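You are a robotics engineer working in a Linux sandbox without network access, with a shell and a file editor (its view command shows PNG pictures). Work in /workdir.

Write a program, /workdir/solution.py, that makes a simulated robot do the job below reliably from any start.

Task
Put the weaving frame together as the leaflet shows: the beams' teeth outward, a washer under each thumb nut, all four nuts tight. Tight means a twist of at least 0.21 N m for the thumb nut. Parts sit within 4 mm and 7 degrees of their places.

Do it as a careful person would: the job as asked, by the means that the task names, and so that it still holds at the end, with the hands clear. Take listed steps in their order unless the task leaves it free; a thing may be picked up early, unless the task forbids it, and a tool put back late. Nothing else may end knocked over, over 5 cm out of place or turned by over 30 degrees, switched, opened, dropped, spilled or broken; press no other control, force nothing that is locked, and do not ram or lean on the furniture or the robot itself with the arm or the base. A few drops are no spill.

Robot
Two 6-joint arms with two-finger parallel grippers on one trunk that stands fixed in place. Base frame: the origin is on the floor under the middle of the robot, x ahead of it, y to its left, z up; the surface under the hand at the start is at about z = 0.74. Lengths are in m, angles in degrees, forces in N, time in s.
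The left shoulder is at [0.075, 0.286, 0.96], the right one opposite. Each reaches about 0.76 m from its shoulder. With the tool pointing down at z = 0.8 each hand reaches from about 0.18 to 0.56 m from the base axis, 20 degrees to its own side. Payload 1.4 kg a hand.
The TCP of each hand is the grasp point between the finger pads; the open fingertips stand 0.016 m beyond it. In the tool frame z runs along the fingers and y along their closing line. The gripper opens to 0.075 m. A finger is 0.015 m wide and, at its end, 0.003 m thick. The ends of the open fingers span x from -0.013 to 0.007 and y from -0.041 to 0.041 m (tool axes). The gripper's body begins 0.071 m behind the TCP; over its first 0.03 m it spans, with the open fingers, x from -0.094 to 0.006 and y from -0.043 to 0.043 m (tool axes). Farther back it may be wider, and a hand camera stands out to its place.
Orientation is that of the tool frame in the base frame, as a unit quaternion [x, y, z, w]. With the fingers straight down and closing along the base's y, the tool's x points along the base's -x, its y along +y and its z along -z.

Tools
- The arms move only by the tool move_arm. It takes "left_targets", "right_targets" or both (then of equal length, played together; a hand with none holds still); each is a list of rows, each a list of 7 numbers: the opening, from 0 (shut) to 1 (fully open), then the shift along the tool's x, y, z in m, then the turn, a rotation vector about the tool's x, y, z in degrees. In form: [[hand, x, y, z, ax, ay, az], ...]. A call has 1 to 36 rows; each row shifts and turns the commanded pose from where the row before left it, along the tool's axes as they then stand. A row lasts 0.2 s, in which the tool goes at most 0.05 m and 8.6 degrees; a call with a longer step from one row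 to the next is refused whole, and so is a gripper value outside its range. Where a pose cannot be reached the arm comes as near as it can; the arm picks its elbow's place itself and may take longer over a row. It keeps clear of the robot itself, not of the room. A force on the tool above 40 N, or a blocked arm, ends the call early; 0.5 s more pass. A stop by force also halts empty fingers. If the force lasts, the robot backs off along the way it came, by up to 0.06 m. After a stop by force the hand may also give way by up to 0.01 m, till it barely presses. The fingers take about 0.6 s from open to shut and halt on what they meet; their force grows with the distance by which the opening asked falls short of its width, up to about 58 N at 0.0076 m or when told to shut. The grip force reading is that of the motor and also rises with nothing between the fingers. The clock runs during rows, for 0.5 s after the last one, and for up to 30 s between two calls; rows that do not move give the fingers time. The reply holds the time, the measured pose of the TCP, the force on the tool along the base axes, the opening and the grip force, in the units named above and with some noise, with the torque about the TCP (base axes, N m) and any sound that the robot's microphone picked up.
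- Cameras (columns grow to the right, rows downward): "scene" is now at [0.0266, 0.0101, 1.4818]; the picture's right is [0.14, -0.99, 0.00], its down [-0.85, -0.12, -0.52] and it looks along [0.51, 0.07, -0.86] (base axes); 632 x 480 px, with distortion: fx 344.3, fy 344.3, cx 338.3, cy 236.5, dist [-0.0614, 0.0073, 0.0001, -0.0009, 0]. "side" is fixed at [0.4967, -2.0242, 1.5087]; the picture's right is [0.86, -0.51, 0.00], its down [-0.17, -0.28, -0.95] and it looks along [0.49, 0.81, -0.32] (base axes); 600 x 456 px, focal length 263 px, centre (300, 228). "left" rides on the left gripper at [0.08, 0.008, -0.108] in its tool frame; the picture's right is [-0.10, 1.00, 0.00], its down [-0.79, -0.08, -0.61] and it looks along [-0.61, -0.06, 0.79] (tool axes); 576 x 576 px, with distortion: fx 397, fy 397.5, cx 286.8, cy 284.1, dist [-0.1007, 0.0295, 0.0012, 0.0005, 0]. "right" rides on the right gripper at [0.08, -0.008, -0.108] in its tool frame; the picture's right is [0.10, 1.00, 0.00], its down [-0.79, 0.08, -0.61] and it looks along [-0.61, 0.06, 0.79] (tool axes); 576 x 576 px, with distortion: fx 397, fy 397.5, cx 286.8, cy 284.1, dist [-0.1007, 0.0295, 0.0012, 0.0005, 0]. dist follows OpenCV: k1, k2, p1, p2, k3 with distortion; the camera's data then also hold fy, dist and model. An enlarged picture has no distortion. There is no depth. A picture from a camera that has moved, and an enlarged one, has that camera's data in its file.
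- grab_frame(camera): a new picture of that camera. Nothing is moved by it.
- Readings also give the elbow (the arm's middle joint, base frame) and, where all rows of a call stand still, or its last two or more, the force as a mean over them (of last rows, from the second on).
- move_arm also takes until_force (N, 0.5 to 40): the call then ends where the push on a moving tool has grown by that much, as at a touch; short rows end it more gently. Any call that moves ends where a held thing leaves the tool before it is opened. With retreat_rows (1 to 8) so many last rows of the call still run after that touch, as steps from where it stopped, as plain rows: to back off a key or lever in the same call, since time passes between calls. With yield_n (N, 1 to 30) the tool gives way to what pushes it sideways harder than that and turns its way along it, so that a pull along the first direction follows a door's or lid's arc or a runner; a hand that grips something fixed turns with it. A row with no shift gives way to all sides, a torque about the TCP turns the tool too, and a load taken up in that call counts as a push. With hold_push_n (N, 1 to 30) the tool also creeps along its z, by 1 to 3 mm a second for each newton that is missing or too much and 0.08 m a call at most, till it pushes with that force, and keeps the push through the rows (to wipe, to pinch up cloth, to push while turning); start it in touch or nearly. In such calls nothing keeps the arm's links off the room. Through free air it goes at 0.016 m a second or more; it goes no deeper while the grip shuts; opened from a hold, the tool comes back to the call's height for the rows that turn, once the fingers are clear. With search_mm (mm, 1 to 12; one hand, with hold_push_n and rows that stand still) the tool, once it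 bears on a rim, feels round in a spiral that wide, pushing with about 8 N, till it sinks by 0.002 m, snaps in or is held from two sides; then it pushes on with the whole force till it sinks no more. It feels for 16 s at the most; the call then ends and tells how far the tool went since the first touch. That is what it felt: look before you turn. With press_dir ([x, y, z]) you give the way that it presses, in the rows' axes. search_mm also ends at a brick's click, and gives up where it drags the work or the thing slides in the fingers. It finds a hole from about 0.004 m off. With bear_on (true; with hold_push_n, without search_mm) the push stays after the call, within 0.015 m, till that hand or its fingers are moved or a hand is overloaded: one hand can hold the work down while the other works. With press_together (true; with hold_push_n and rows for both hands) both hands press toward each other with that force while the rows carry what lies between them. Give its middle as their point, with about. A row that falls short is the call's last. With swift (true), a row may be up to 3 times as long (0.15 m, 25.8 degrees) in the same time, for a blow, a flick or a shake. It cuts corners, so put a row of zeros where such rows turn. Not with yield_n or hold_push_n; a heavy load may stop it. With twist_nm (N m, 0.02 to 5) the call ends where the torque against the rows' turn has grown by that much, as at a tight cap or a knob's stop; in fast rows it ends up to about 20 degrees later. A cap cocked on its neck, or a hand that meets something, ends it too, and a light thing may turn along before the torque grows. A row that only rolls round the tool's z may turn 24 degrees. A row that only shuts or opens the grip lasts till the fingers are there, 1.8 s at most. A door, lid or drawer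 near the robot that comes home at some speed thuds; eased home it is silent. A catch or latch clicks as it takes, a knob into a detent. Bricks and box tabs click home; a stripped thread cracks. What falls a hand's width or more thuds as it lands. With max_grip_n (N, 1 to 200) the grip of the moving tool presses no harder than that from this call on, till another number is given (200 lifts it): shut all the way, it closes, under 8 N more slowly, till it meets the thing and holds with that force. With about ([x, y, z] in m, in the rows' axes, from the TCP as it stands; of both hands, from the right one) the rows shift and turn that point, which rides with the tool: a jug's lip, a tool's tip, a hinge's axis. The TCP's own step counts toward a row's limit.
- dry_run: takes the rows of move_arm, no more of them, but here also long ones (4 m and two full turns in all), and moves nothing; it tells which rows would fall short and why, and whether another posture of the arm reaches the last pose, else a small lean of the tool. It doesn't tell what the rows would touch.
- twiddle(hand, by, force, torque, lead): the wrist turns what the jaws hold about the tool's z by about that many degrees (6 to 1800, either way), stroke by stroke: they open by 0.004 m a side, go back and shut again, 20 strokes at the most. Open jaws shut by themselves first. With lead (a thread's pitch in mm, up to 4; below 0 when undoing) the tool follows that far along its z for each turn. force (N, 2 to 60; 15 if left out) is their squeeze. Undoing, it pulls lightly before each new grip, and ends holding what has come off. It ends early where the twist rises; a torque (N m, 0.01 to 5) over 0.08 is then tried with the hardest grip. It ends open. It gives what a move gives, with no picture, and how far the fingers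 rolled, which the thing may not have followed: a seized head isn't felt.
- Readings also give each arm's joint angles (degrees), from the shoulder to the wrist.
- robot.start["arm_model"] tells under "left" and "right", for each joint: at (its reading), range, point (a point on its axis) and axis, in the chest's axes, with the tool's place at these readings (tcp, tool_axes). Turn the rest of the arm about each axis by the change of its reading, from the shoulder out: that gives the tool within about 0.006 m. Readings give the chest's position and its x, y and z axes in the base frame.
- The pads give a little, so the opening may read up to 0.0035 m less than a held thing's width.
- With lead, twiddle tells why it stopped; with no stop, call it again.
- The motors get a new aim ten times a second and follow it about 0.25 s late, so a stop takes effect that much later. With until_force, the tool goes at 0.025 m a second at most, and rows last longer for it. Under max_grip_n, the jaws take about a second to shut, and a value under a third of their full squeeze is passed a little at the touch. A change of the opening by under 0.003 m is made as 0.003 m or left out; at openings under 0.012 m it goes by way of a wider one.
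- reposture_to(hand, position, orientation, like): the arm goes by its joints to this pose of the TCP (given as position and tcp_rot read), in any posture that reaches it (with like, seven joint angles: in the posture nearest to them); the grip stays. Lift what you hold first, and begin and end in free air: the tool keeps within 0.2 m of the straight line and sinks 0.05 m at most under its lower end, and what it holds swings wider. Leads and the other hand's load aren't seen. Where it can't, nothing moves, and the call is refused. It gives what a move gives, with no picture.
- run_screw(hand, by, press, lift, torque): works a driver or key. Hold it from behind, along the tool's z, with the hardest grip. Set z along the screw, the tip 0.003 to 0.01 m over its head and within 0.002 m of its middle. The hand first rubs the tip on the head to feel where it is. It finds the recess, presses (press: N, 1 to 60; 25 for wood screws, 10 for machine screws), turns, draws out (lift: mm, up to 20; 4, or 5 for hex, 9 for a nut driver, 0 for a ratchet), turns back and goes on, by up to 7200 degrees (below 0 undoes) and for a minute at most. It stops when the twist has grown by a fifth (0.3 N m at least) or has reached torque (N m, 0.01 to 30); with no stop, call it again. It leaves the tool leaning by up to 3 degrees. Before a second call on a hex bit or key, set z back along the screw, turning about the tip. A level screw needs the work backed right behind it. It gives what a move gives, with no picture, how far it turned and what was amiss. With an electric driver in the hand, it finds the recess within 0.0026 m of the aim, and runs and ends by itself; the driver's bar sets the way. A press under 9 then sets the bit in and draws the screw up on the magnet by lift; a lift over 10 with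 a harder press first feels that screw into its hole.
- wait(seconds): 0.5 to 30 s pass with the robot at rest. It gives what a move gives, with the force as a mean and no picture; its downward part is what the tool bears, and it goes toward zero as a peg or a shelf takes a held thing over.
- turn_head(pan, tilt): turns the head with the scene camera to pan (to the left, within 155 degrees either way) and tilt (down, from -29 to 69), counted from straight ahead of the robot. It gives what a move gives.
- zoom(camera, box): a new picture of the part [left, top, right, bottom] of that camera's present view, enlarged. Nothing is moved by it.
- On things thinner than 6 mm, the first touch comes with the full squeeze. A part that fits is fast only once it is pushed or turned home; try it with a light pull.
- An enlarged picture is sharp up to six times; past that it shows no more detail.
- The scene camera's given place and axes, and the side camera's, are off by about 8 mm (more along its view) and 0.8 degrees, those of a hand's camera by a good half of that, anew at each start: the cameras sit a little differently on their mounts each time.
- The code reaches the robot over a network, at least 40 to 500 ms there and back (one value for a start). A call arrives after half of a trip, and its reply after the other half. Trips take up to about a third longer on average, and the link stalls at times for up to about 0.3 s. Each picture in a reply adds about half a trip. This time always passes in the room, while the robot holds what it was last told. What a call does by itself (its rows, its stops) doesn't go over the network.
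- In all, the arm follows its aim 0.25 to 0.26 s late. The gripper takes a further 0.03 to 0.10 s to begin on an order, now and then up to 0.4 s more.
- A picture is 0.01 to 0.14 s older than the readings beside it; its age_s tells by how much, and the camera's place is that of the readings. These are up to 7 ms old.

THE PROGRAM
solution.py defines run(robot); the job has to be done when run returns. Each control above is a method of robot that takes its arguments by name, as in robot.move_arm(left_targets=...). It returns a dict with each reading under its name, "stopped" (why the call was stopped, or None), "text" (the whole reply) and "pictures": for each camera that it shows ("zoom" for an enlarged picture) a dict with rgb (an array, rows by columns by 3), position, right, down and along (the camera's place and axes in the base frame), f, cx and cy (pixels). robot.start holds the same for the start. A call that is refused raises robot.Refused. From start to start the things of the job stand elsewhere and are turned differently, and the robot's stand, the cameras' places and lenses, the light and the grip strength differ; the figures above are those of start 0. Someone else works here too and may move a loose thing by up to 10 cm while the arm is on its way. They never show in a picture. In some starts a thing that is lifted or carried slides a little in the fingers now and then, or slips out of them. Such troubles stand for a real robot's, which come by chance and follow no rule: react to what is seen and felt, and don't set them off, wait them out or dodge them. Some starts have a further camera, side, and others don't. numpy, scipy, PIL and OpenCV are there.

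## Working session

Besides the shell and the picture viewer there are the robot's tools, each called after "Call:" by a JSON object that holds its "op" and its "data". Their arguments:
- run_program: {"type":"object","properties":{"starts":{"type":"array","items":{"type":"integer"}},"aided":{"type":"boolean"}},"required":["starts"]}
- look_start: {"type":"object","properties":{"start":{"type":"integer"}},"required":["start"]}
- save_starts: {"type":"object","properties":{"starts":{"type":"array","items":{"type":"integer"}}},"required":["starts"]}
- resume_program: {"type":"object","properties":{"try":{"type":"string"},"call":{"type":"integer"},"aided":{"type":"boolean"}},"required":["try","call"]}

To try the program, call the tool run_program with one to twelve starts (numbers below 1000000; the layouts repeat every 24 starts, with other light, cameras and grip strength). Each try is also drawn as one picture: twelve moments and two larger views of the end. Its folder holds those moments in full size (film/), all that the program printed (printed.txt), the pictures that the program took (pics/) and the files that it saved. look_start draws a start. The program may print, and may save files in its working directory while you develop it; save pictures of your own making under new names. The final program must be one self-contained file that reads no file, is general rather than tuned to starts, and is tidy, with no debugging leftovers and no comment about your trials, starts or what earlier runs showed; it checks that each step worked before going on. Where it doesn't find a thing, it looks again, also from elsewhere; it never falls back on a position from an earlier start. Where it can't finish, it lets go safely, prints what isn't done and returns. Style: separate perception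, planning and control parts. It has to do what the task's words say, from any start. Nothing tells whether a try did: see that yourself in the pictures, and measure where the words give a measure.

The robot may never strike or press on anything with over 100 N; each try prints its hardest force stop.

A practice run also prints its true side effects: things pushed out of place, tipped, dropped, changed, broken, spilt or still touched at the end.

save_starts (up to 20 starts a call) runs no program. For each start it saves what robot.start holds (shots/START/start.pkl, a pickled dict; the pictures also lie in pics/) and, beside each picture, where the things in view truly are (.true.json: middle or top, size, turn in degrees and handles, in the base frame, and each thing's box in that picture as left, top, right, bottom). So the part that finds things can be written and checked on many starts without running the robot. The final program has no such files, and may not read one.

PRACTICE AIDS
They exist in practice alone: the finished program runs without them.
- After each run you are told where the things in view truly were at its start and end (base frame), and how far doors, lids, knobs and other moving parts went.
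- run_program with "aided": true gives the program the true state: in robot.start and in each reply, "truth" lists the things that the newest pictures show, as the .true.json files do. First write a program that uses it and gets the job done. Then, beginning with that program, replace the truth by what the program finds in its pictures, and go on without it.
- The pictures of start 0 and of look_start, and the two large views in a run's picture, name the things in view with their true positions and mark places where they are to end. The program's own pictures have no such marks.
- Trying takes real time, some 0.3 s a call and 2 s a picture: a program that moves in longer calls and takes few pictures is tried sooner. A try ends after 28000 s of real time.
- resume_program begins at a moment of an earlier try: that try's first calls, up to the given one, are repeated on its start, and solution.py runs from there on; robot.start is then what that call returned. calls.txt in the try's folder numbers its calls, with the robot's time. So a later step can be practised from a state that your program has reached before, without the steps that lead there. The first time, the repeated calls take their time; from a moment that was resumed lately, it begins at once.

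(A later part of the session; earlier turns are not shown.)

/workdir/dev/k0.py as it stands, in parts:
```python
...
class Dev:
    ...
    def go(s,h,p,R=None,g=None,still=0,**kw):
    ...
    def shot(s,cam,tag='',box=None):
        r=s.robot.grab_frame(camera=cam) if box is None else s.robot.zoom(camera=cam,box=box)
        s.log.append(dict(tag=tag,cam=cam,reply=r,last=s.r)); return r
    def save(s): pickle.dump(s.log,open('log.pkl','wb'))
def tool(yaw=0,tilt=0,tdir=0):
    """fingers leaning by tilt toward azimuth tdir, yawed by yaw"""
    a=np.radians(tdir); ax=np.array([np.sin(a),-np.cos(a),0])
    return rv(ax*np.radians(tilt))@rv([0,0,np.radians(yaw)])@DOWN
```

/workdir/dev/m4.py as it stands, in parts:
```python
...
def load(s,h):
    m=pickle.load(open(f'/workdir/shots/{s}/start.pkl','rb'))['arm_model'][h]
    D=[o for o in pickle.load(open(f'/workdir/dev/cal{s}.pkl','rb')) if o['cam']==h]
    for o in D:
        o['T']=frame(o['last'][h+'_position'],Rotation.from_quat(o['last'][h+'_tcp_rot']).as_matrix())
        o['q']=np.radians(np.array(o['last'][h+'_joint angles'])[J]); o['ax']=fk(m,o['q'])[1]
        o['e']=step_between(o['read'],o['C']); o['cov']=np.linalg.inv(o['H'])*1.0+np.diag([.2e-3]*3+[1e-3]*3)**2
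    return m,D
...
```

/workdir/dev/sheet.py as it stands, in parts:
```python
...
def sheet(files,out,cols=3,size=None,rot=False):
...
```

View /workdir/pics/s.png

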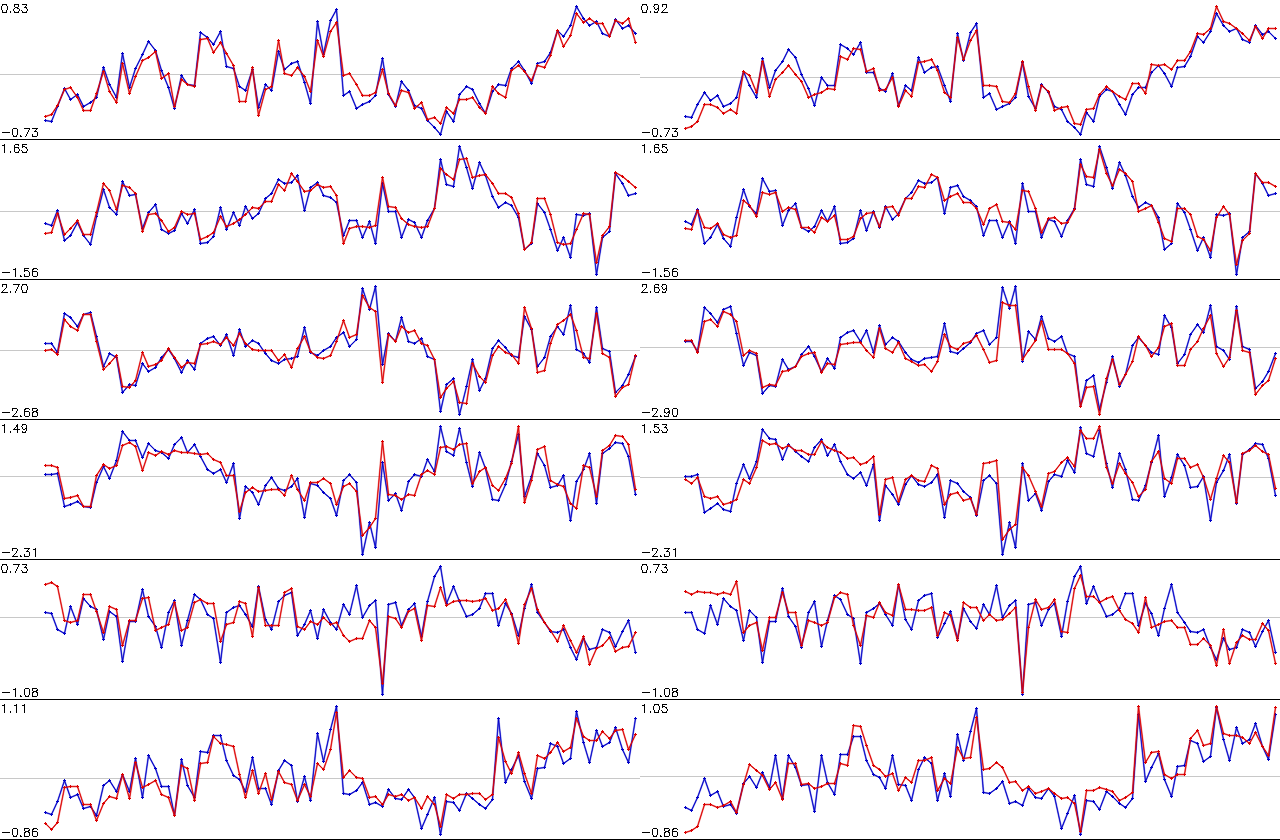

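```bash
cd /workdir; python3 - <<'E'
import json,pickle
for n in('002_scene','003_zoom','005_zoom','008_zoom','010_zoom'):
    print(json.load(open(f'runs/002_start0/pics/{n}.json')))
s=pickle.load(open('shots/0/start.pkl','rb')); print(s.keys()); print(s['arm_model']['right']); print({k:v for k,v in s['pictures']['left'].items() if k!='rgb'})
E
cat runs/008_start2/calls.txt | tail -5
```

```text
{'position': [0.0266, 0.0101, 1.4818], 'right': [0.1377, -0.9905, 0.0], 'down': [-0.8486, -0.118, -0.5157], 'along': [0.5108, 0.071, -0.8568], 'f': 344.3, 'cx': 338.3, 'cy': 236.5, 'fy': 344.3, 'dist': [-0.0614, 0.0073, 0.0001, -0.0009, 0], 'model': 'radial', 'age_s': 0.045}
{'position': [0.0266, 0.0101, 1.4818], 'right': [0.1377, -0.9905, 0.0], 'down': [-0.8486, -0.118, -0.5157], 'along': [0.5108, 0.071, -0.8568], 'f': 989.3, 'cx': 205.6, 'cy': 598.2, 'age_s': 0.051}
{'position': [0.0266, 0.0101, 1.4818], 'right': [0.1377, -0.9905, 0.0], 'down': [-0.8486, -0.118, -0.5157], 'along': [0.5108, 0.071, -0.8568], 'f': 1999.8, 'cx': -185.7, 'cy': 1107.6, 'age_s': 0.03}
{'position': [0.0266, 0.0101, 1.4818], 'right': [0.1377, -0.9905, 0.0], 'down': [-0.8486, -0.118, -0.5157], 'along': [0.5108, 0.071, -0.8568], 'f': 1328.2, 'cx': 741.1, 'cy': 304.4, 'age_s': 0.039}
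{'position': [0.0266, 0.0101, 1.4818], 'right': [0.1377, -0.9905, 0.0], 'down': [-0.8486, -0.118, -0.5157], 'along': [0.5108, 0.071, -0.8568], 'f': 1239.6, 'cx': -148.7, 'cy': 244.9, 'age_s': 0.028}
dict_keys(['stopped', 'text', 'time_s', 'left_position', 'left_tcp_rot', 'left_contact_force', 'left_wrist_torque', 'left_opening', 'left_grip_force', 'left_joint angles', 'left_elbow', 'right_position', 'right_tcp_rot', 'right_contact_force', 'right_wrist_torque', 'right_opening', 'right_grip_force', 'right_joint angles', 'right_elbow', 'chest position', 'chest axes', 'head pan, tilt', 'pictures', 'arm_model'])
{'at': [17.01, 14.56, 0.0, 90.27, 75.04, 89.76, 16.86], 'range': [[-148.0, 173.0], [-88.0, 118.0], [0.0, 0.0], [2.0, 175.0], [-88.0, 88.0], [2.0, 178.0], [-118.0, 118.0]], 'point': [[0.06, -0.3, -0.0409], [0.0791, -0.2941, 0.0], [0.0791, -0.2941, 0.0], [0.1426, -0.2747, 0.2555], [0.3837, -0.2009, 0.2508], [0.4217, -0.1893, 0.1769], [0.3839, -0.2007, 0.1415]], 'axis': [[0.0, 0.0, 1.0], [-0.2926, 0.9562, 0.0], [0.0, 0.0, 0.0], [-0.2926, 0.9562, 0.0], [-0.2926, 0.9562, 0.0], [-0.9562, -0.2926, -0.0023], [0.001, 0.0047, -1.0]], 'slides': [False, False, False, False, False, False, False], 'tcp': [0.3401, -0.2002, 0.0105], 'tool_axes': [[-1.0, -0.0027, -0.001], [-0.0028, 1.0, 0.0047], [0.001, 0.0047, -1.0]]}
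{'position': array([0.1844, 0.0764, 1.1214]), 'right': array([ 0.1012,  0.9949, -0.0044]), 'down': array([ 0.7878, -0.0775,  0.611 ]), 'along': array([ 0.6076, -0.0653, -0.7916]), 'f': 397.0, 'cx': 286.8, 'cy': 284.1, 'fy': 397.5, 'dist': array([-0.1007,  0.0295,  0.0012,  0.0005,  0.    ]), 'model': 'radial', 'age_s': 0.043}
122 138.3 s grab_frame
123 139.5 s move_arm
124 139.7 s grab_frame
125 140.8 s move_arm
126 141.1 s grab_frame
```

```bash
cd /workdir; cat > solution.py <<'E'
import sys,os,time; sys.path.insert(0,'/workdir/dev')
from k0 import *
import k0
def run(robot):
    d=Dev(robot)
    tr=robot.start['truth']; B=np.array([t for t in tr if t['name']=='weaving frame board'][0]['centre'])
    d.go('left',[0.25,0.35,1.0],tool(15)); d.go('left',[0.117,0.51,1.0],tool(60)); d.go('right',[0.25,-0.35,1.0],tool(-15)); d.go('right',[0.117,-0.51,1.0],tool(-60))
    c=d.shot('scene','s')['pictures']['scene']
    def px(p):
        q=np.array(p)-c['position']; x=q@c['right']/(q@c['along']); y=q@c['down']/(q@c['along']); k=1+c['dist'][0]*(x*x+y*y)
        return c['cx']+c['f']*x*k, c['cy']+c['f']*y*k
    P=np.array([px(B+[x,y,z]) for x in(-.2,.22) for y in(-.5,0,.55) for z in(0,.05)]); lo=np.maximum(P.min(0),0); hi=np.minimum(P.max(0),[632,480])
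    n=np.ceil((hi-lo-8)/[150,112]).astype(int); print(lo,hi,n)
    for x in np.linspace(lo[0],hi[0]-158,n[0]):
        for y in np.linspace(lo[1],hi[1]-120,n[1]): d.shot('scene','tile',[int(x),int(y),int(x)+158,int(y)+120])
    d.log[0]['truth0']=tr; d.save()
E
echo
```

```text
(no output)
```

Call:
{"op": "run_program", "data": {"starts": [0,1,3,4,6,7,8,10,26,29,33,35], "aided": true}}

```text
start 0: the program ran to its end; ended at 9 s after 13 calls; force stops 0; side effects: none; picture: runs/009_start0/film.png
truly, at the start (base frame, m): toothed warp beam middle [0.51, 0.27, 0.767], turned -90.0 degrees; heddle block middle [0.571, -0.125, 0.768], turned 12.0 degrees; toothed warp beam middle [0.51, 0.34, 0.767], turned -90.0 degrees; heddle block middle [0.408, -0.283, 0.772], turned -116.0 degrees; grooved heddle bar middle [0.574, 0.486, 0.76], turned 134.0 degrees; weaving comb middle [0.62, -0.29, 0.789], turned -90.0 degrees; thick washer middle [0.544, -0.13, 0.759], turned -89.0 degrees; thick washer middle [0.545, -0.185, 0.759], turned -90.0 degrees; thick washer middle [0.545, -0.24, 0.759], turned -90.0 degrees; thick washer middle [0.545, -0.295, 0.759], turned -90.0 degrees; thumb nut middle [0.382, -0.163, 0.756], turned -147.0 degrees; thumb nut middle [0.368, -0.107, 0.756], turned -162.0 degrees; thumb nut middle [0.495, -0.203, 0.756], turned -163.0 degrees; thumb nut middle [0.38, -0.226, 0.756], turned -12.0 degrees; frame base middle [0.52, 0.07, 0.776], turned -90.0 degrees; weaving frame board middle [0.51, 0.07, 0.754], turned -90.0 degrees
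truly, at the end (base frame, m): toothed warp beam middle [0.51, 0.27, 0.767], turned -90.0 degrees; heddle block middle [0.571, -0.125, 0.768], turned 12.0 degrees; toothed warp beam middle [0.51, 0.34, 0.767], turned -90.0 degrees; heddle block middle [0.408, -0.283, 0.772], turned -116.0 degrees; grooved heddle bar middle [0.574, 0.486, 0.76], turned 134.0 degrees; weaving comb middle [0.62, -0.29, 0.789], turned -90.0 degrees; thick washer middle [0.544, -0.13, 0.759], turned -89.0 degrees; thick washer middle [0.545, -0.185, 0.759], turned -90.0 degrees; thick washer middle [0.545, -0.24, 0.759], turned -90.0 degrees; thick washer middle [0.545, -0.295, 0.759], turned -90.0 degrees; thumb nut middle [0.382, -0.163, 0.756], turned -147.0 degrees; thumb nut middle [0.368, -0.107, 0.756], turned -162.0 degrees; thumb nut middle [0.495, -0.203, 0.756], turned -163.0 degrees; thumb nut middle [0.38, -0.226, 0.756], turned -12.0 degrees
[ 93.66496964 127.26242747] [566.29268684 321.15135949] [4 2]

start 1: the program ran to its end; ended at 11 s after 17 calls; force stops 0; side effects: none; picture: runs/009_start1/film.png
truly, at the start (base frame, m): toothed warp beam middle [0.51, 0.37, 0.767], turned -90.0 degrees; heddle block middle [0.649, -0.269, 0.753], turned 146.0 degrees; toothed warp beam middle [0.51, 0.44, 0.767], turned -90.0 degrees; heddle block middle [0.392, -0.155, 0.772], turned -151.0 degrees; grooved heddle bar middle [0.472, 0.586, 0.76], turned 82.0 degrees; weaving comb middle [0.62, -0.19, 0.789], turned -90.0 degrees; thick washer middle [0.545, -0.03, 0.759], turned -90.0 degrees; thick washer middle [0.545, -0.085, 0.759], turned -90.0 degrees; thick washer middle [0.545, -0.14, 0.759], turned -90.0 degrees; thick washer middle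 [0.545, -0.195, 0.759], turned -90.0 degrees; thumb nut middle [0.436, -0.028, 0.756], turned 9.0 degrees; thumb nut middle [0.489, -0.088, 0.756], turned -177.0 degrees; thumb nut middle [0.484, -0.214, 0.756], turned -50.0 degrees; thumb nut middle [0.375, -0.235, 0.756], turned 74.0 degrees; frame base middle [0.52, 0.17, 0.776], turned -90.0 degrees; weaving frame board middle [0.51, 0.17, 0.754], turned -90.0 degrees
truly, at the end (base frame, m): toothed warp beam middle [0.51, 0.37, 0.767], turned -90.0 degrees; heddle block middle [0.649, -0.269, 0.753], turned 146.0 degrees; toothed warp beam middle [0.51, 0.44, 0.767], turned -90.0 degrees; heddle block middle [0.392, -0.155, 0.772], turned -151.0 degrees; grooved heddle bar middle [0.472, 0.586, 0.76], turned 82.0 degrees; weaving comb middle [0.62, -0.19, 0.789], turned -90.0 degrees; thick washer middle [0.545, -0.03, 0.759], turned -90.0 degrees; thick washer middle [0.545, -0.085, 0.759], turned -90.0 degrees; thick washer middle [0.545, -0.14, 0.759], turned -90.0 degrees; thick washer middle [0.545, -0.195, 0.759], turned -90.0 degrees; thumb nut middle [0.436, -0.028, 0.756], turned 9.0 degrees; thumb nut middle [0.489, -0.088, 0.756], turned -177.0 degrees; thumb nut middle [0.484, -0.214, 0.756], turned -50.0 degrees; thumb nut middle [0.375, -0.235, 0.756], turned 74.0 degrees
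[105.02989001 105.61046909] [572.18671642 373.3247919 ] [4 3]

start 3: the program ran to its end; ended at 9 s after 13 calls; force stops 0; side effects: none; picture: runs/009_start3/film.png
truly, at the start (base frame, m): toothed warp beam middle [0.51, 0.32, 0.767], turned -90.0 degrees; heddle block middle [0.571, -0.324, 0.75], turned 126.0 degrees; toothed warp beam middle [0.51, 0.39, 0.767], turned -90.0 degrees; heddle block middle [0.538, -0.288, 0.772], turned -70.0 degrees; grooved heddle bar middle [0.453, 0.516, 0.76], turned -163.0 degrees; weaving comb middle [0.62, -0.24, 0.789], turned -90.0 degrees; thick washer middle [0.545, -0.08, 0.759], turned -90.0 degrees; thick washer middle [0.545, -0.135, 0.759], turned -90.0 degrees; thick washer middle [0.545, -0.19, 0.759], turned -90.0 degrees; thick washer middle [0.545, -0.245, 0.759], turned -90.0 degrees; thumb nut middle [0.393, -0.059, 0.756], turned -111.0 degrees; thumb nut middle [0.456, -0.044, 0.756], turned -88.0 degrees; thumb nut middle [0.402, -0.177, 0.756], turned 66.0 degrees; thumb nut middle [0.479, -0.226, 0.756], turned 79.0 degrees; frame base middle [0.52, 0.12, 0.776], turned -90.0 degrees; weaving frame board middle [0.51, 0.12, 0.754], turned -90.0 degrees
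truly, at the end (base frame, m): toothed warp beam middle [0.51, 0.32, 0.767], turned -90.0 degrees; heddle block middle [0.571, -0.324, 0.75], turned 126.0 degrees; toothed warp beam middle [0.51, 0.39, 0.767], turned -90.0 degrees; heddle block middle [0.538, -0.288, 0.772], turned -70.0 degrees; grooved heddle bar middle [0.453, 0.516, 0.76], turned -163.0 degrees; weaving comb middle [0.62, -0.24, 0.789], turned -90.0 degrees; thick washer middle [0.545, -0.08, 0.759], turned -90.0 degrees; thick washer middle [0.545, -0.135, 0.759], turned -90.0 degrees; thick washer middle [0.545, -0.19, 0.759], turned -90.0 degrees; thick washer middle [0.545, -0.245, 0.759], turned -90.0 degrees; thumb nut middle [0.393, -0.059, 0.756], turned -111.0 degrees; thumb nut middle [0.456, -0.044, 0.756], turned -88.0 degrees; thumb nut middle [0.402, -0.177, 0.756], turned 66.0 degrees; thumb nut middle [0.479, -0.226, 0.756], turned 79.0 degrees
[ 60.2924035  128.86995711] [548.28627695 324.1166143 ] [4 2]

start 4: the program ran to its end; ended at 14 s after 17 calls; force stops 0; side effects: none; picture: runs/009_start4/film.png
truly, at the start (base frame, m): toothed warp beam middle [0.46, 0.27, 0.767], turned -90.0 degrees; heddle block middle [0.523, -0.102, 0.761], turned 89.0 degrees; toothed warp beam middle [0.46, 0.34, 0.767], turned -90.0 degrees; heddle block middle [0.61, -0.219, 0.772], turned 101.0 degrees; grooved heddle bar middle [0.376, 0.465, 0.76], turned 69.0 degrees; weaving comb middle [0.57, -0.29, 0.789], turned -90.0 degrees; thick washer middle [0.495, -0.13, 0.759], turned -90.0 degrees; thick washer middle [0.495, -0.185, 0.759], turned -90.0 degrees; thick washer middle [0.495, -0.24, 0.759], turned -90.0 degrees; thick washer middle [0.495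, -0.295, 0.759], turned -90.0 degrees; thumb nut middle [0.321, -0.124, 0.756], turned 162.0 degrees; thumb nut middle [0.511, -0.34, 0.756], turned -56.0 degrees; thumb nut middle [0.342, -0.307, 0.756], turned -74.0 degrees; thumb nut middle [0.331, -0.2, 0.756], turned 114.0 degrees; frame base middle [0.47, 0.07, 0.776], turned -90.0 degrees; weaving frame board middle [0.46, 0.07, 0.754], turned -90.0 degrees
truly, at the end (base frame, m): toothed warp beam middle [0.46, 0.27, 0.767], turned -90.0 degrees; heddle block middle [0.523, -0.102, 0.761], turned 89.0 degrees; toothed warp beam middle [0.46, 0.34, 0.767], turned -90.0 degrees; heddle block middle [0.61, -0.219, 0.772], turned 101.0 degrees; grooved heddle bar middle [0.376, 0.465, 0.76], turned 69.0 degrees; weaving comb middle [0.57, -0.29, 0.789], turned -90.0 degrees; thick washer middle [0.495, -0.13, 0.759], turned -90.0 degrees; thick washer middle [0.495, -0.185, 0.759], turned -90.0 degrees; thick washer middle [0.495, -0.24, 0.759], turned -90.0 degrees; thick washer middle [0.495, -0.295, 0.759], turned -90.0 degrees; thumb nut middle [0.321, -0.124, 0.756], turned 162.0 degrees; thumb nut middle [0.511, -0.34, 0.756], turned -56.0 degrees; thumb nut middle [0.342, -0.307, 0.756], turned -74.0 degrees; thumb nut middle [0.331, -0.2, 0.756], turned 114.0 degrees
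[ 81.92649595 103.05474394] [602.08329928 352.24592857] [4 3]

start 6: the program ran to its end; ended at 8 s after 11 calls; force stops 0; side effects: none; picture: runs/009_start6/film.png
truly, at the start (base frame, m): toothed warp beam middle [0.51, 0.32, 0.767], turned -90.0 degrees; heddle block middle [0.481, -0.115, 0.772], turned 70.0 degrees; toothed warp beam middle [0.51, 0.39, 0.767], turned -90.0 degrees; heddle block middle [0.62, -0.15, 0.776], turned -90.0 degrees; grooved heddle bar middle [0.515, 0.528, 0.76], turned 91.0 degrees; weaving comb middle [0.62, -0.24, 0.789], turned -90.0 degrees; thick washer middle [0.545, -0.08, 0.759], turned -90.0 degrees; thick washer middle [0.545, -0.135, 0.759], turned -90.0 degrees; thick washer middle [0.545, -0.19, 0.759], turned -90.0 degrees; thick washer middle [0.545, -0.245, 0.759], turned -90.0 degrees; thumb nut middle [0.423, -0.045, 0.756], turned 60.0 degrees; thumb nut middle [0.538, -0.309, 0.749], turned -170.0 degrees; thumb nut middle [0.374, -0.253, 0.756], turned 97.0 degrees; thumb nut middle [0.495, -0.23, 0.756], turned -62.0 degrees; frame base middle [0.52, 0.12, 0.776], turned -90.0 degrees; weaving frame board middle [0.51, 0.12, 0.754], turned -90.0 degrees
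truly, at the end (base frame, m): toothed warp beam middle [0.51, 0.32, 0.767], turned -90.0 degrees; heddle block middle [0.481, -0.115, 0.772], turned 70.0 degrees; toothed warp beam middle [0.51, 0.39, 0.767], turned -90.0 degrees; heddle block middle [0.62, -0.15, 0.776], turned -90.0 degrees; grooved heddle bar middle [0.515, 0.528, 0.76], turned 91.0 degrees; weaving comb middle [0.62, -0.24, 0.789], turned -90.0 degrees; thick washer middle [0.545, -0.08, 0.759], turned -90.0 degrees; thick washer middle [0.545, -0.135, 0.759], turned -90.0 degrees; thick washer middle [0.545, -0.19, 0.759], turned -90.0 degrees; thick washer middle [0.545, -0.245, 0.759], turned -90.0 degrees; thumb nut middle [0.423, -0.045, 0.756], turned 60.0 degrees; thumb nut middle [0.538, -0.309, 0.749], turned -170.0 degrees; thumb nut middle [0.374, -0.253, 0.756], turned 97.0 degrees; thumb nut middle [0.495, -0.23, 0.756], turned -62.0 degrees
[104.74561729  71.45322629] [551.88348876 291.74311431] [3 2]

start 7: the program ran to its end; ended at 10 s after 13 calls; force stops 0; side effects: none; picture: runs/009_start7/film.png
truly, at the start (base frame, m): toothed warp beam middle [0.51, 0.32, 0.767], turned -90.0 degrees; heddle block middle [0.639, -0.025, 0.759], turned -33.0 degrees; toothed warp beam middle [0.51, 0.39, 0.767], turned -90.0 degrees; heddle block middle [0.683, -0.284, 0.753], turned 70.0 degrees; grooved heddle bar middle [0.465, 0.507, 0.76], turned 59.0 degrees; weaving comb middle [0.62, -0.24, 0.789], turned -90.0 degrees; thick washer middle [0.545, -0.08, 0.759], turned -90.0 degrees; thick washer middle [0.545, -0.135, 0.759], turned -90.0 degrees; thick washer middle [0.545, -0.19, 0.759], turned -90.0 degrees; thick washer middle [0.545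, -0.245, 0.759], turned -90.0 degrees; thumb nut middle [0.523, -0.295, 0.756], turned 25.0 degrees; thumb nut middle [0.395, -0.096, 0.756], turned -38.0 degrees; thumb nut middle [0.372, -0.203, 0.756], turned 115.0 degrees; thumb nut middle [0.401, -0.266, 0.756], turned 79.0 degrees; frame base middle [0.52, 0.12, 0.776], turned -90.0 degrees; weaving frame board middle [0.51, 0.12, 0.754], turned -90.0 degrees
truly, at the end (base frame, m): toothed warp beam middle [0.51, 0.32, 0.767], turned -90.0 degrees; heddle block middle [0.639, -0.025, 0.759], turned -33.0 degrees; toothed warp beam middle [0.51, 0.39, 0.767], turned -90.0 degrees; heddle block middle [0.683, -0.284, 0.753], turned 70.0 degrees; grooved heddle bar middle [0.465, 0.507, 0.76], turned 59.0 degrees; weaving comb middle [0.62, -0.24, 0.789], turned -90.0 degrees; thick washer middle [0.545, -0.08, 0.759], turned -90.0 degrees; thick washer middle [0.545, -0.135, 0.759], turned -90.0 degrees; thick washer middle [0.545, -0.19, 0.759], turned -90.0 degrees; thick washer middle [0.545, -0.245, 0.759], turned -90.0 degrees; thumb nut middle [0.523, -0.295, 0.756], turned 25.0 degrees; thumb nut middle [0.395, -0.096, 0.756], turned -38.0 degrees; thumb nut middle [0.372, -0.203, 0.756], turned 115.0 degrees; thumb nut middle [0.401, -0.266, 0.756], turned 79.0 degrees
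[66.21356051 83.33237774] [549.56110866 287.05280583] [4 2]

start 8: the program ran to its end; ended at 15 s after 17 calls; force stops 0; side effects: none; picture: runs/009_start8/film.png
truly, at the start (base frame, m): toothed warp beam middle [0.41, 0.37, 0.767], turned -90.0 degrees; heddle block middle [0.279, -0.014, 0.772], turned 53.0 degrees; toothed warp beam middle [0.41, 0.44, 0.767], turned -90.0 degrees; heddle block middle [0.467, -0.123, 0.767], turned -9.0 degrees; grooved heddle bar middle [0.401, 0.55, 0.76], turned 93.0 degrees; weaving comb middle [0.52, -0.19, 0.789], turned -90.0 degrees; thick washer middle [0.445, -0.03, 0.759], turned -90.0 degrees; thick washer middle [0.445, -0.085, 0.759], turned -90.0 degrees; thick washer middle [0.444, -0.143, 0.759], turned -85.0 degrees; thick washer middle [0.445, -0.195, 0.759], turned -90.0 degrees; thumb nut middle [0.268, -0.095, 0.756], turned 78.0 degrees; thumb nut middle [0.329, -0.259, 0.751], turned -6.0 degrees; thumb nut middle [0.402, -0.174, 0.756], turned 91.0 degrees; thumb nut middle [0.285, -0.162, 0.756], turned 27.0 degrees; frame base middle [0.42, 0.17, 0.776], turned -90.0 degrees; weaving frame board middle [0.41, 0.17, 0.754], turned -90.0 degrees
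truly, at the end (base frame, m): toothed warp beam middle [0.41, 0.37, 0.767], turned -90.0 degrees; heddle block middle [0.279, -0.014, 0.772], turned 53.0 degrees; toothed warp beam middle [0.41, 0.44, 0.767], turned -90.0 degrees; heddle block middle [0.467, -0.123, 0.767], turned -9.0 degrees; grooved heddle bar middle [0.401, 0.55, 0.76], turned 93.0 degrees; weaving comb middle [0.52, -0.19, 0.789], turned -90.0 degrees; thick washer middle [0.445, -0.03, 0.759], turned -90.0 degrees; thick washer middle [0.445, -0.085, 0.759], turned -90.0 degrees; thick washer middle [0.444, -0.143, 0.759], turned -85.0 degrees; thick washer middle [0.445, -0.195, 0.759], turned -90.0 degrees; thumb nut middle [0.268, -0.095, 0.756], turned 78.0 degrees; thumb nut middle [0.329, -0.259, 0.751], turned -6.0 degrees; thumb nut middle [0.402, -0.174, 0.756], turned 91.0 degrees; thumb nut middle [0.285, -0.162, 0.756], turned 27.0 degrees
[ 84.51246449 100.09991796] [542.79949705 357.64192363] [4 3]

start 10: the program ran to its end; ended at 9 s after 11 calls; force stops 0; side effects: none; picture: runs/009_start10/film.png
truly, at the start (base frame, m): toothed warp beam middle [0.51, 0.22, 0.767], turned -90.0 degrees; heddle block middle [0.503, -0.395, 0.772], turned -62.0 degrees; toothed warp beam middle [0.51, 0.29, 0.767], turned -90.0 degrees; heddle block middle [0.58, -0.256, 0.772], turned -85.0 degrees; grooved heddle bar middle [0.587, 0.417, 0.76], turned 74.0 degrees; weaving comb middle [0.62, -0.34, 0.789], turned -90.0 degrees; thick washer middle [0.545, -0.18, 0.759], turned -90.0 degrees; thick washer middle [0.545, -0.235, 0.759], turned -90.0 degrees; thick washer middle [0.545, -0.29, 0.759], turned -90.0 degrees; thick washer middle [0.545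, -0.345, 0.759], turned -90.0 degrees; thumb nut middle [0.56, -0.393, 0.756], turned -177.0 degrees; thumb nut middle [0.427, -0.165, 0.756], turned 10.0 degrees; thumb nut middle [0.424, -0.38, 0.756], turned 155.0 degrees; thumb nut middle [0.381, -0.242, 0.756], turned -70.0 degrees; frame base middle [0.52, 0.02, 0.776], turned -90.0 degrees; weaving frame board middle [0.51, 0.02, 0.754], turned -90.0 degrees
truly, at the end (base frame, m): toothed warp beam middle [0.51, 0.22, 0.767], turned -90.0 degrees; heddle block middle [0.503, -0.395, 0.772], turned -62.0 degrees; toothed warp beam middle [0.51, 0.29, 0.767], turned -90.0 degrees; heddle block middle [0.58, -0.256, 0.772], turned -85.0 degrees; grooved heddle bar middle [0.587, 0.417, 0.76], turned 74.0 degrees; weaving comb middle [0.62, -0.34, 0.789], turned -90.0 degrees; thick washer middle [0.545, -0.18, 0.759], turned -90.0 degrees; thick washer middle [0.545, -0.235, 0.759], turned -90.0 degrees; thick washer middle [0.545, -0.29, 0.759], turned -90.0 degrees; thick washer middle [0.545, -0.345, 0.759], turned -90.0 degrees; thumb nut middle [0.56, -0.393, 0.756], turned -177.0 degrees; thumb nut middle [0.427, -0.165, 0.756], turned 10.0 degrees; thumb nut middle [0.424, -0.38, 0.756], turned 155.0 degrees; thumb nut middle [0.381, -0.242, 0.756], turned -70.0 degrees
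[111.66796992 106.87006179] [519.87667535 247.06862749] [3 2]

start 26: the program ran to its end; ended at 9 s after 13 calls; force stops 0; side effects: none; picture: runs/009_start26/film.png
truly, at the start (base frame, m): toothed warp beam middle [0.41, 0.22, 0.767], turned -90.0 degrees; heddle block middle [0.509, -0.391, 0.772], turned -5.0 degrees; toothed warp beam middle [0.41, 0.29, 0.767], turned -90.0 degrees; heddle block middle [0.428, -0.384, 0.772], turned -87.0 degrees; grooved heddle bar middle [0.384, 0.42, 0.76], turned -95.0 degrees; weaving comb middle [0.52, -0.34, 0.789], turned -90.0 degrees; thick washer middle [0.445, -0.18, 0.759], turned -90.0 degrees; thick washer middle [0.445, -0.235, 0.759], turned -90.0 degrees; thick washer middle [0.445, -0.29, 0.759], turned -90.0 degrees; thick washer middle [0.445, -0.345, 0.759], turned -90.0 degrees; thumb nut middle [0.375, -0.189, 0.756], turned -169.0 degrees; thumb nut middle [0.406, -0.142, 0.756], turned 0.0 degrees; thumb nut middle [0.284, -0.29, 0.756], turned -98.0 degrees; thumb nut middle [0.303, -0.368, 0.756], turned 2.0 degrees; frame base middle [0.42, 0.02, 0.776], turned -90.0 degrees; weaving frame board middle [0.41, 0.02, 0.754], turned -90.0 degrees
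truly, at the end (base frame, m): toothed warp beam middle [0.41, 0.22, 0.767], turned -90.0 degrees; heddle block middle [0.509, -0.391, 0.772], turned -5.0 degrees; toothed warp beam middle [0.41, 0.29, 0.767], turned -90.0 degrees; heddle block middle [0.428, -0.384, 0.772], turned -87.0 degrees; grooved heddle bar middle [0.384, 0.42, 0.76], turned -95.0 degrees; weaving comb middle [0.52, -0.34, 0.789], turned -90.0 degrees; thick washer middle [0.445, -0.18, 0.759], turned -90.0 degrees; thick washer middle [0.445, -0.235, 0.759], turned -90.0 degrees; thick washer middle [0.445, -0.29, 0.759], turned -90.0 degrees; thick washer middle [0.445, -0.345, 0.759], turned -90.0 degrees; thumb nut middle [0.375, -0.189, 0.756], turned -169.0 degrees; thumb nut middle [0.406, -0.142, 0.756], turned 0.0 degrees; thumb nut middle [0.284, -0.29, 0.756], turned -98.0 degrees; thumb nut middle [0.303, -0.368, 0.756], turned 2.0 degrees
[ 67.30759997 138.69162855] [589.49867063 329.10009679] [4 2]

start 29: the program ran to its end; ended at 8 s after 14 calls; force stops 0; side effects: none; picture: runs/009_start29/film.png
truly, at the start (base frame, m): toothed warp beam middle [0.46, 0.37, 0.767], turned -90.0 degrees; heddle block middle [0.564, 0.009, 0.772], turned 174.0 degrees; toothed warp beam middle [0.46, 0.44, 0.767], turned -90.0 degrees; heddle block middle [0.392, -0.208, 0.772], turned 7.0 degrees; grooved heddle bar middle [0.391, 0.583, 0.76], turned -34.0 degrees; weaving comb middle [0.57, -0.19, 0.789], turned -90.0 degrees; thick washer middle [0.495, -0.03, 0.759], turned -90.0 degrees; thick washer middle [0.495, -0.085, 0.759], turned -90.0 degrees; thick washer middle [0.495, -0.14, 0.759], turned -90.0 degrees; thick washer middle [0.495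, -0.195, 0.759], turned -90.0 degrees; thumb nut middle [0.333, 0.009, 0.756], turned 157.0 degrees; thumb nut middle [0.367, -0.05, 0.756], turned -13.0 degrees; thumb nut middle [0.448, -0.149, 0.756], turned -169.0 degrees; thumb nut middle [0.346, -0.119, 0.756], turned -160.0 degrees; frame base middle [0.47, 0.17, 0.776], turned -90.0 degrees; weaving frame board middle [0.46, 0.17, 0.754], turned -90.0 degrees
truly, at the end (base frame, m): toothed warp beam middle [0.46, 0.37, 0.767], turned -90.0 degrees; heddle block middle [0.564, 0.009, 0.772], turned 174.0 degrees; toothed warp beam middle [0.46, 0.44, 0.767], turned -90.0 degrees; heddle block middle [0.392, -0.208, 0.772], turned 7.0 degrees; grooved heddle bar middle [0.391, 0.583, 0.76], turned -34.0 degrees; weaving comb middle [0.57, -0.19, 0.789], turned -90.0 degrees; thick washer middle [0.495, -0.03, 0.759], turned -90.0 degrees; thick washer middle [0.495, -0.085, 0.759], turned -90.0 degrees; thick washer middle [0.495, -0.14, 0.759], turned -90.0 degrees; thick washer middle [0.495, -0.195, 0.759], turned -90.0 degrees; thumb nut middle [0.333, 0.009, 0.756], turned 157.0 degrees; thumb nut middle [0.367, -0.05, 0.756], turned -13.0 degrees; thumb nut middle [0.448, -0.149, 0.756], turned -169.0 degrees; thumb nut middle [0.346, -0.119, 0.756], turned -160.0 degrees
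[163.97586846 167.70582787] [564.77653738 442.44703057] [3 3]

start 33: the program ran to its end; ended at 9 s after 11 calls; force stops 0; side effects: none; picture: runs/009_start33/film.png
truly, at the start (base frame, m): toothed warp beam middle [0.51, 0.27, 0.767], turned -90.0 degrees; heddle block middle [0.494, -0.088, 0.772], turned 7.0 degrees; toothed warp beam middle [0.51, 0.34, 0.767], turned -90.0 degrees; heddle block middle [0.417, -0.254, 0.772], turned 9.0 degrees; grooved heddle bar middle [0.458, 0.48, 0.76], turned 2.0 degrees; weaving comb middle [0.62, -0.29, 0.789], turned -90.0 degrees; thick washer middle [0.545, -0.13, 0.759], turned -90.0 degrees; thick washer middle [0.545, -0.185, 0.759], turned -90.0 degrees; thick washer middle [0.545, -0.24, 0.759], turned -90.0 degrees; thick washer middle [0.545, -0.295, 0.759], turned -90.0 degrees; thumb nut middle [0.461, -0.146, 0.756], turned 79.0 degrees; thumb nut middle [0.513, -0.343, 0.756], turned -29.0 degrees; thumb nut middle [0.401, -0.194, 0.756], turned 34.0 degrees; thumb nut middle [0.382, -0.337, 0.756], turned -156.0 degrees; frame base middle [0.52, 0.07, 0.776], turned -90.0 degrees; weaving frame board middle [0.51, 0.07, 0.754], turned -90.0 degrees
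truly, at the end (base frame, m): toothed warp beam middle [0.51, 0.27, 0.767], turned -90.0 degrees; heddle block middle [0.494, -0.088, 0.772], turned 7.0 degrees; toothed warp beam middle [0.51, 0.34, 0.767], turned -90.0 degrees; heddle block middle [0.417, -0.254, 0.772], turned 9.0 degrees; grooved heddle bar middle [0.458, 0.48, 0.76], turned 2.0 degrees; weaving comb middle [0.62, -0.29, 0.789], turned -90.0 degrees; thick washer middle [0.545, -0.13, 0.759], turned -90.0 degrees; thick washer middle [0.545, -0.185, 0.759], turned -90.0 degrees; thick washer middle [0.545, -0.24, 0.759], turned -90.0 degrees; thick washer middle [0.545, -0.295, 0.759], turned -90.0 degrees; thumb nut middle [0.461, -0.146, 0.756], turned 79.0 degrees; thumb nut middle [0.513, -0.343, 0.756], turned -29.0 degrees; thumb nut middle [0.401, -0.194, 0.756], turned 34.0 degrees; thumb nut middle [0.382, -0.337, 0.756], turned -156.0 degrees
[123.90297681 142.73231354] [529.52967109 302.63054597] [3 2]

start 35: the program ran to its end; ended at 12 s after 13 calls; force stops 0; side effects: none; picture: runs/009_start35/film.png
truly, at the start (base frame, m): toothed warp beam middle [0.46, 0.22, 0.767], turned -90.0 degrees; heddle block middle [0.57, -0.18, 0.776], turned -90.0 degrees; toothed warp beam middle [0.46, 0.29, 0.767], turned -90.0 degrees; heddle block middle [0.433, -0.284, 0.772], turned 15.0 degrees; grooved heddle bar middle [0.479, 0.4, 0.76], turned -64.0 degrees; weaving comb middle [0.57, -0.34, 0.789], turned -90.0 degrees; thick washer middle [0.495, -0.18, 0.759], turned -90.0 degrees; thick washer middle [0.495, -0.235, 0.759], turned -90.0 degrees; thick washer middle [0.495, -0.29, 0.759], turned -90.0 degrees; thick washer middle [0.495,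 -0.345, 0.759], turned -90.0 degrees; thumb nut middle [0.316, -0.217, 0.756], turned -46.0 degrees; thumb nut middle [0.423, -0.203, 0.756], turned 42.0 degrees; thumb nut middle [0.348, -0.317, 0.756], turned -98.0 degrees; thumb nut middle [0.448, -0.348, 0.756], turned -121.0 degrees; frame base middle [0.47, 0.02, 0.776], turned -90.0 degrees; weaving frame board middle [0.46, 0.02, 0.754], turned -90.0 degrees
truly, at the end (base frame, m): toothed warp beam middle [0.46, 0.22, 0.767], turned -90.0 degrees; heddle block middle [0.57, -0.18, 0.776], turned -90.0 degrees; toothed warp beam middle [0.46, 0.29, 0.767], turned -90.0 degrees; heddle block middle [0.433, -0.284, 0.772], turned 15.0 degrees; grooved heddle bar middle [0.479, 0.4, 0.76], turned -64.0 degrees; weaving comb middle [0.57, -0.34, 0.789], turned -90.0 degrees; thick washer middle [0.495, -0.18, 0.759], turned -90.0 degrees; thick washer middle [0.495, -0.235, 0.759], turned -90.0 degrees; thick washer middle [0.495, -0.29, 0.759], turned -90.0 degrees; thick washer middle [0.495, -0.345, 0.759], turned -90.0 degrees; thumb nut middle [0.316, -0.217, 0.756], turned -46.0 degrees; thumb nut middle [0.423, -0.203, 0.756], turned 42.0 degrees; thumb nut middle [0.348, -0.317, 0.756], turned -98.0 degrees; thumb nut middle [0.448, -0.348, 0.756], turned -121.0 degrees
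[ 85.59329774 126.38117154] [592.76302867 323.40104756] [4 2]
```

```bash
cd /workdir
cat > dev/mos.py <<'E'
import pickle,sys; sys.path.insert(0,'/workdir/dev'); from sheet import sheet
PIXEL_ORIGIN=0.0
for f in ('00_head','10_geometry','30_vision'): exec(open(f'/workdir/src/{f}.py').read())
ims=[]
for s in (0,1,3,4,6,7,8,10,26,29,33,35):
    L=pickle.load(open(f'/workdir/runs/009_start{s}/log.pkl','rb')); ims.append(L[0]['reply']['pictures']['scene']['rgb'][:400])
sheet(ims,'/workdir/pics/s.png',3,480)
E
python3 dev/mos.py
```

```text
(no output)
```

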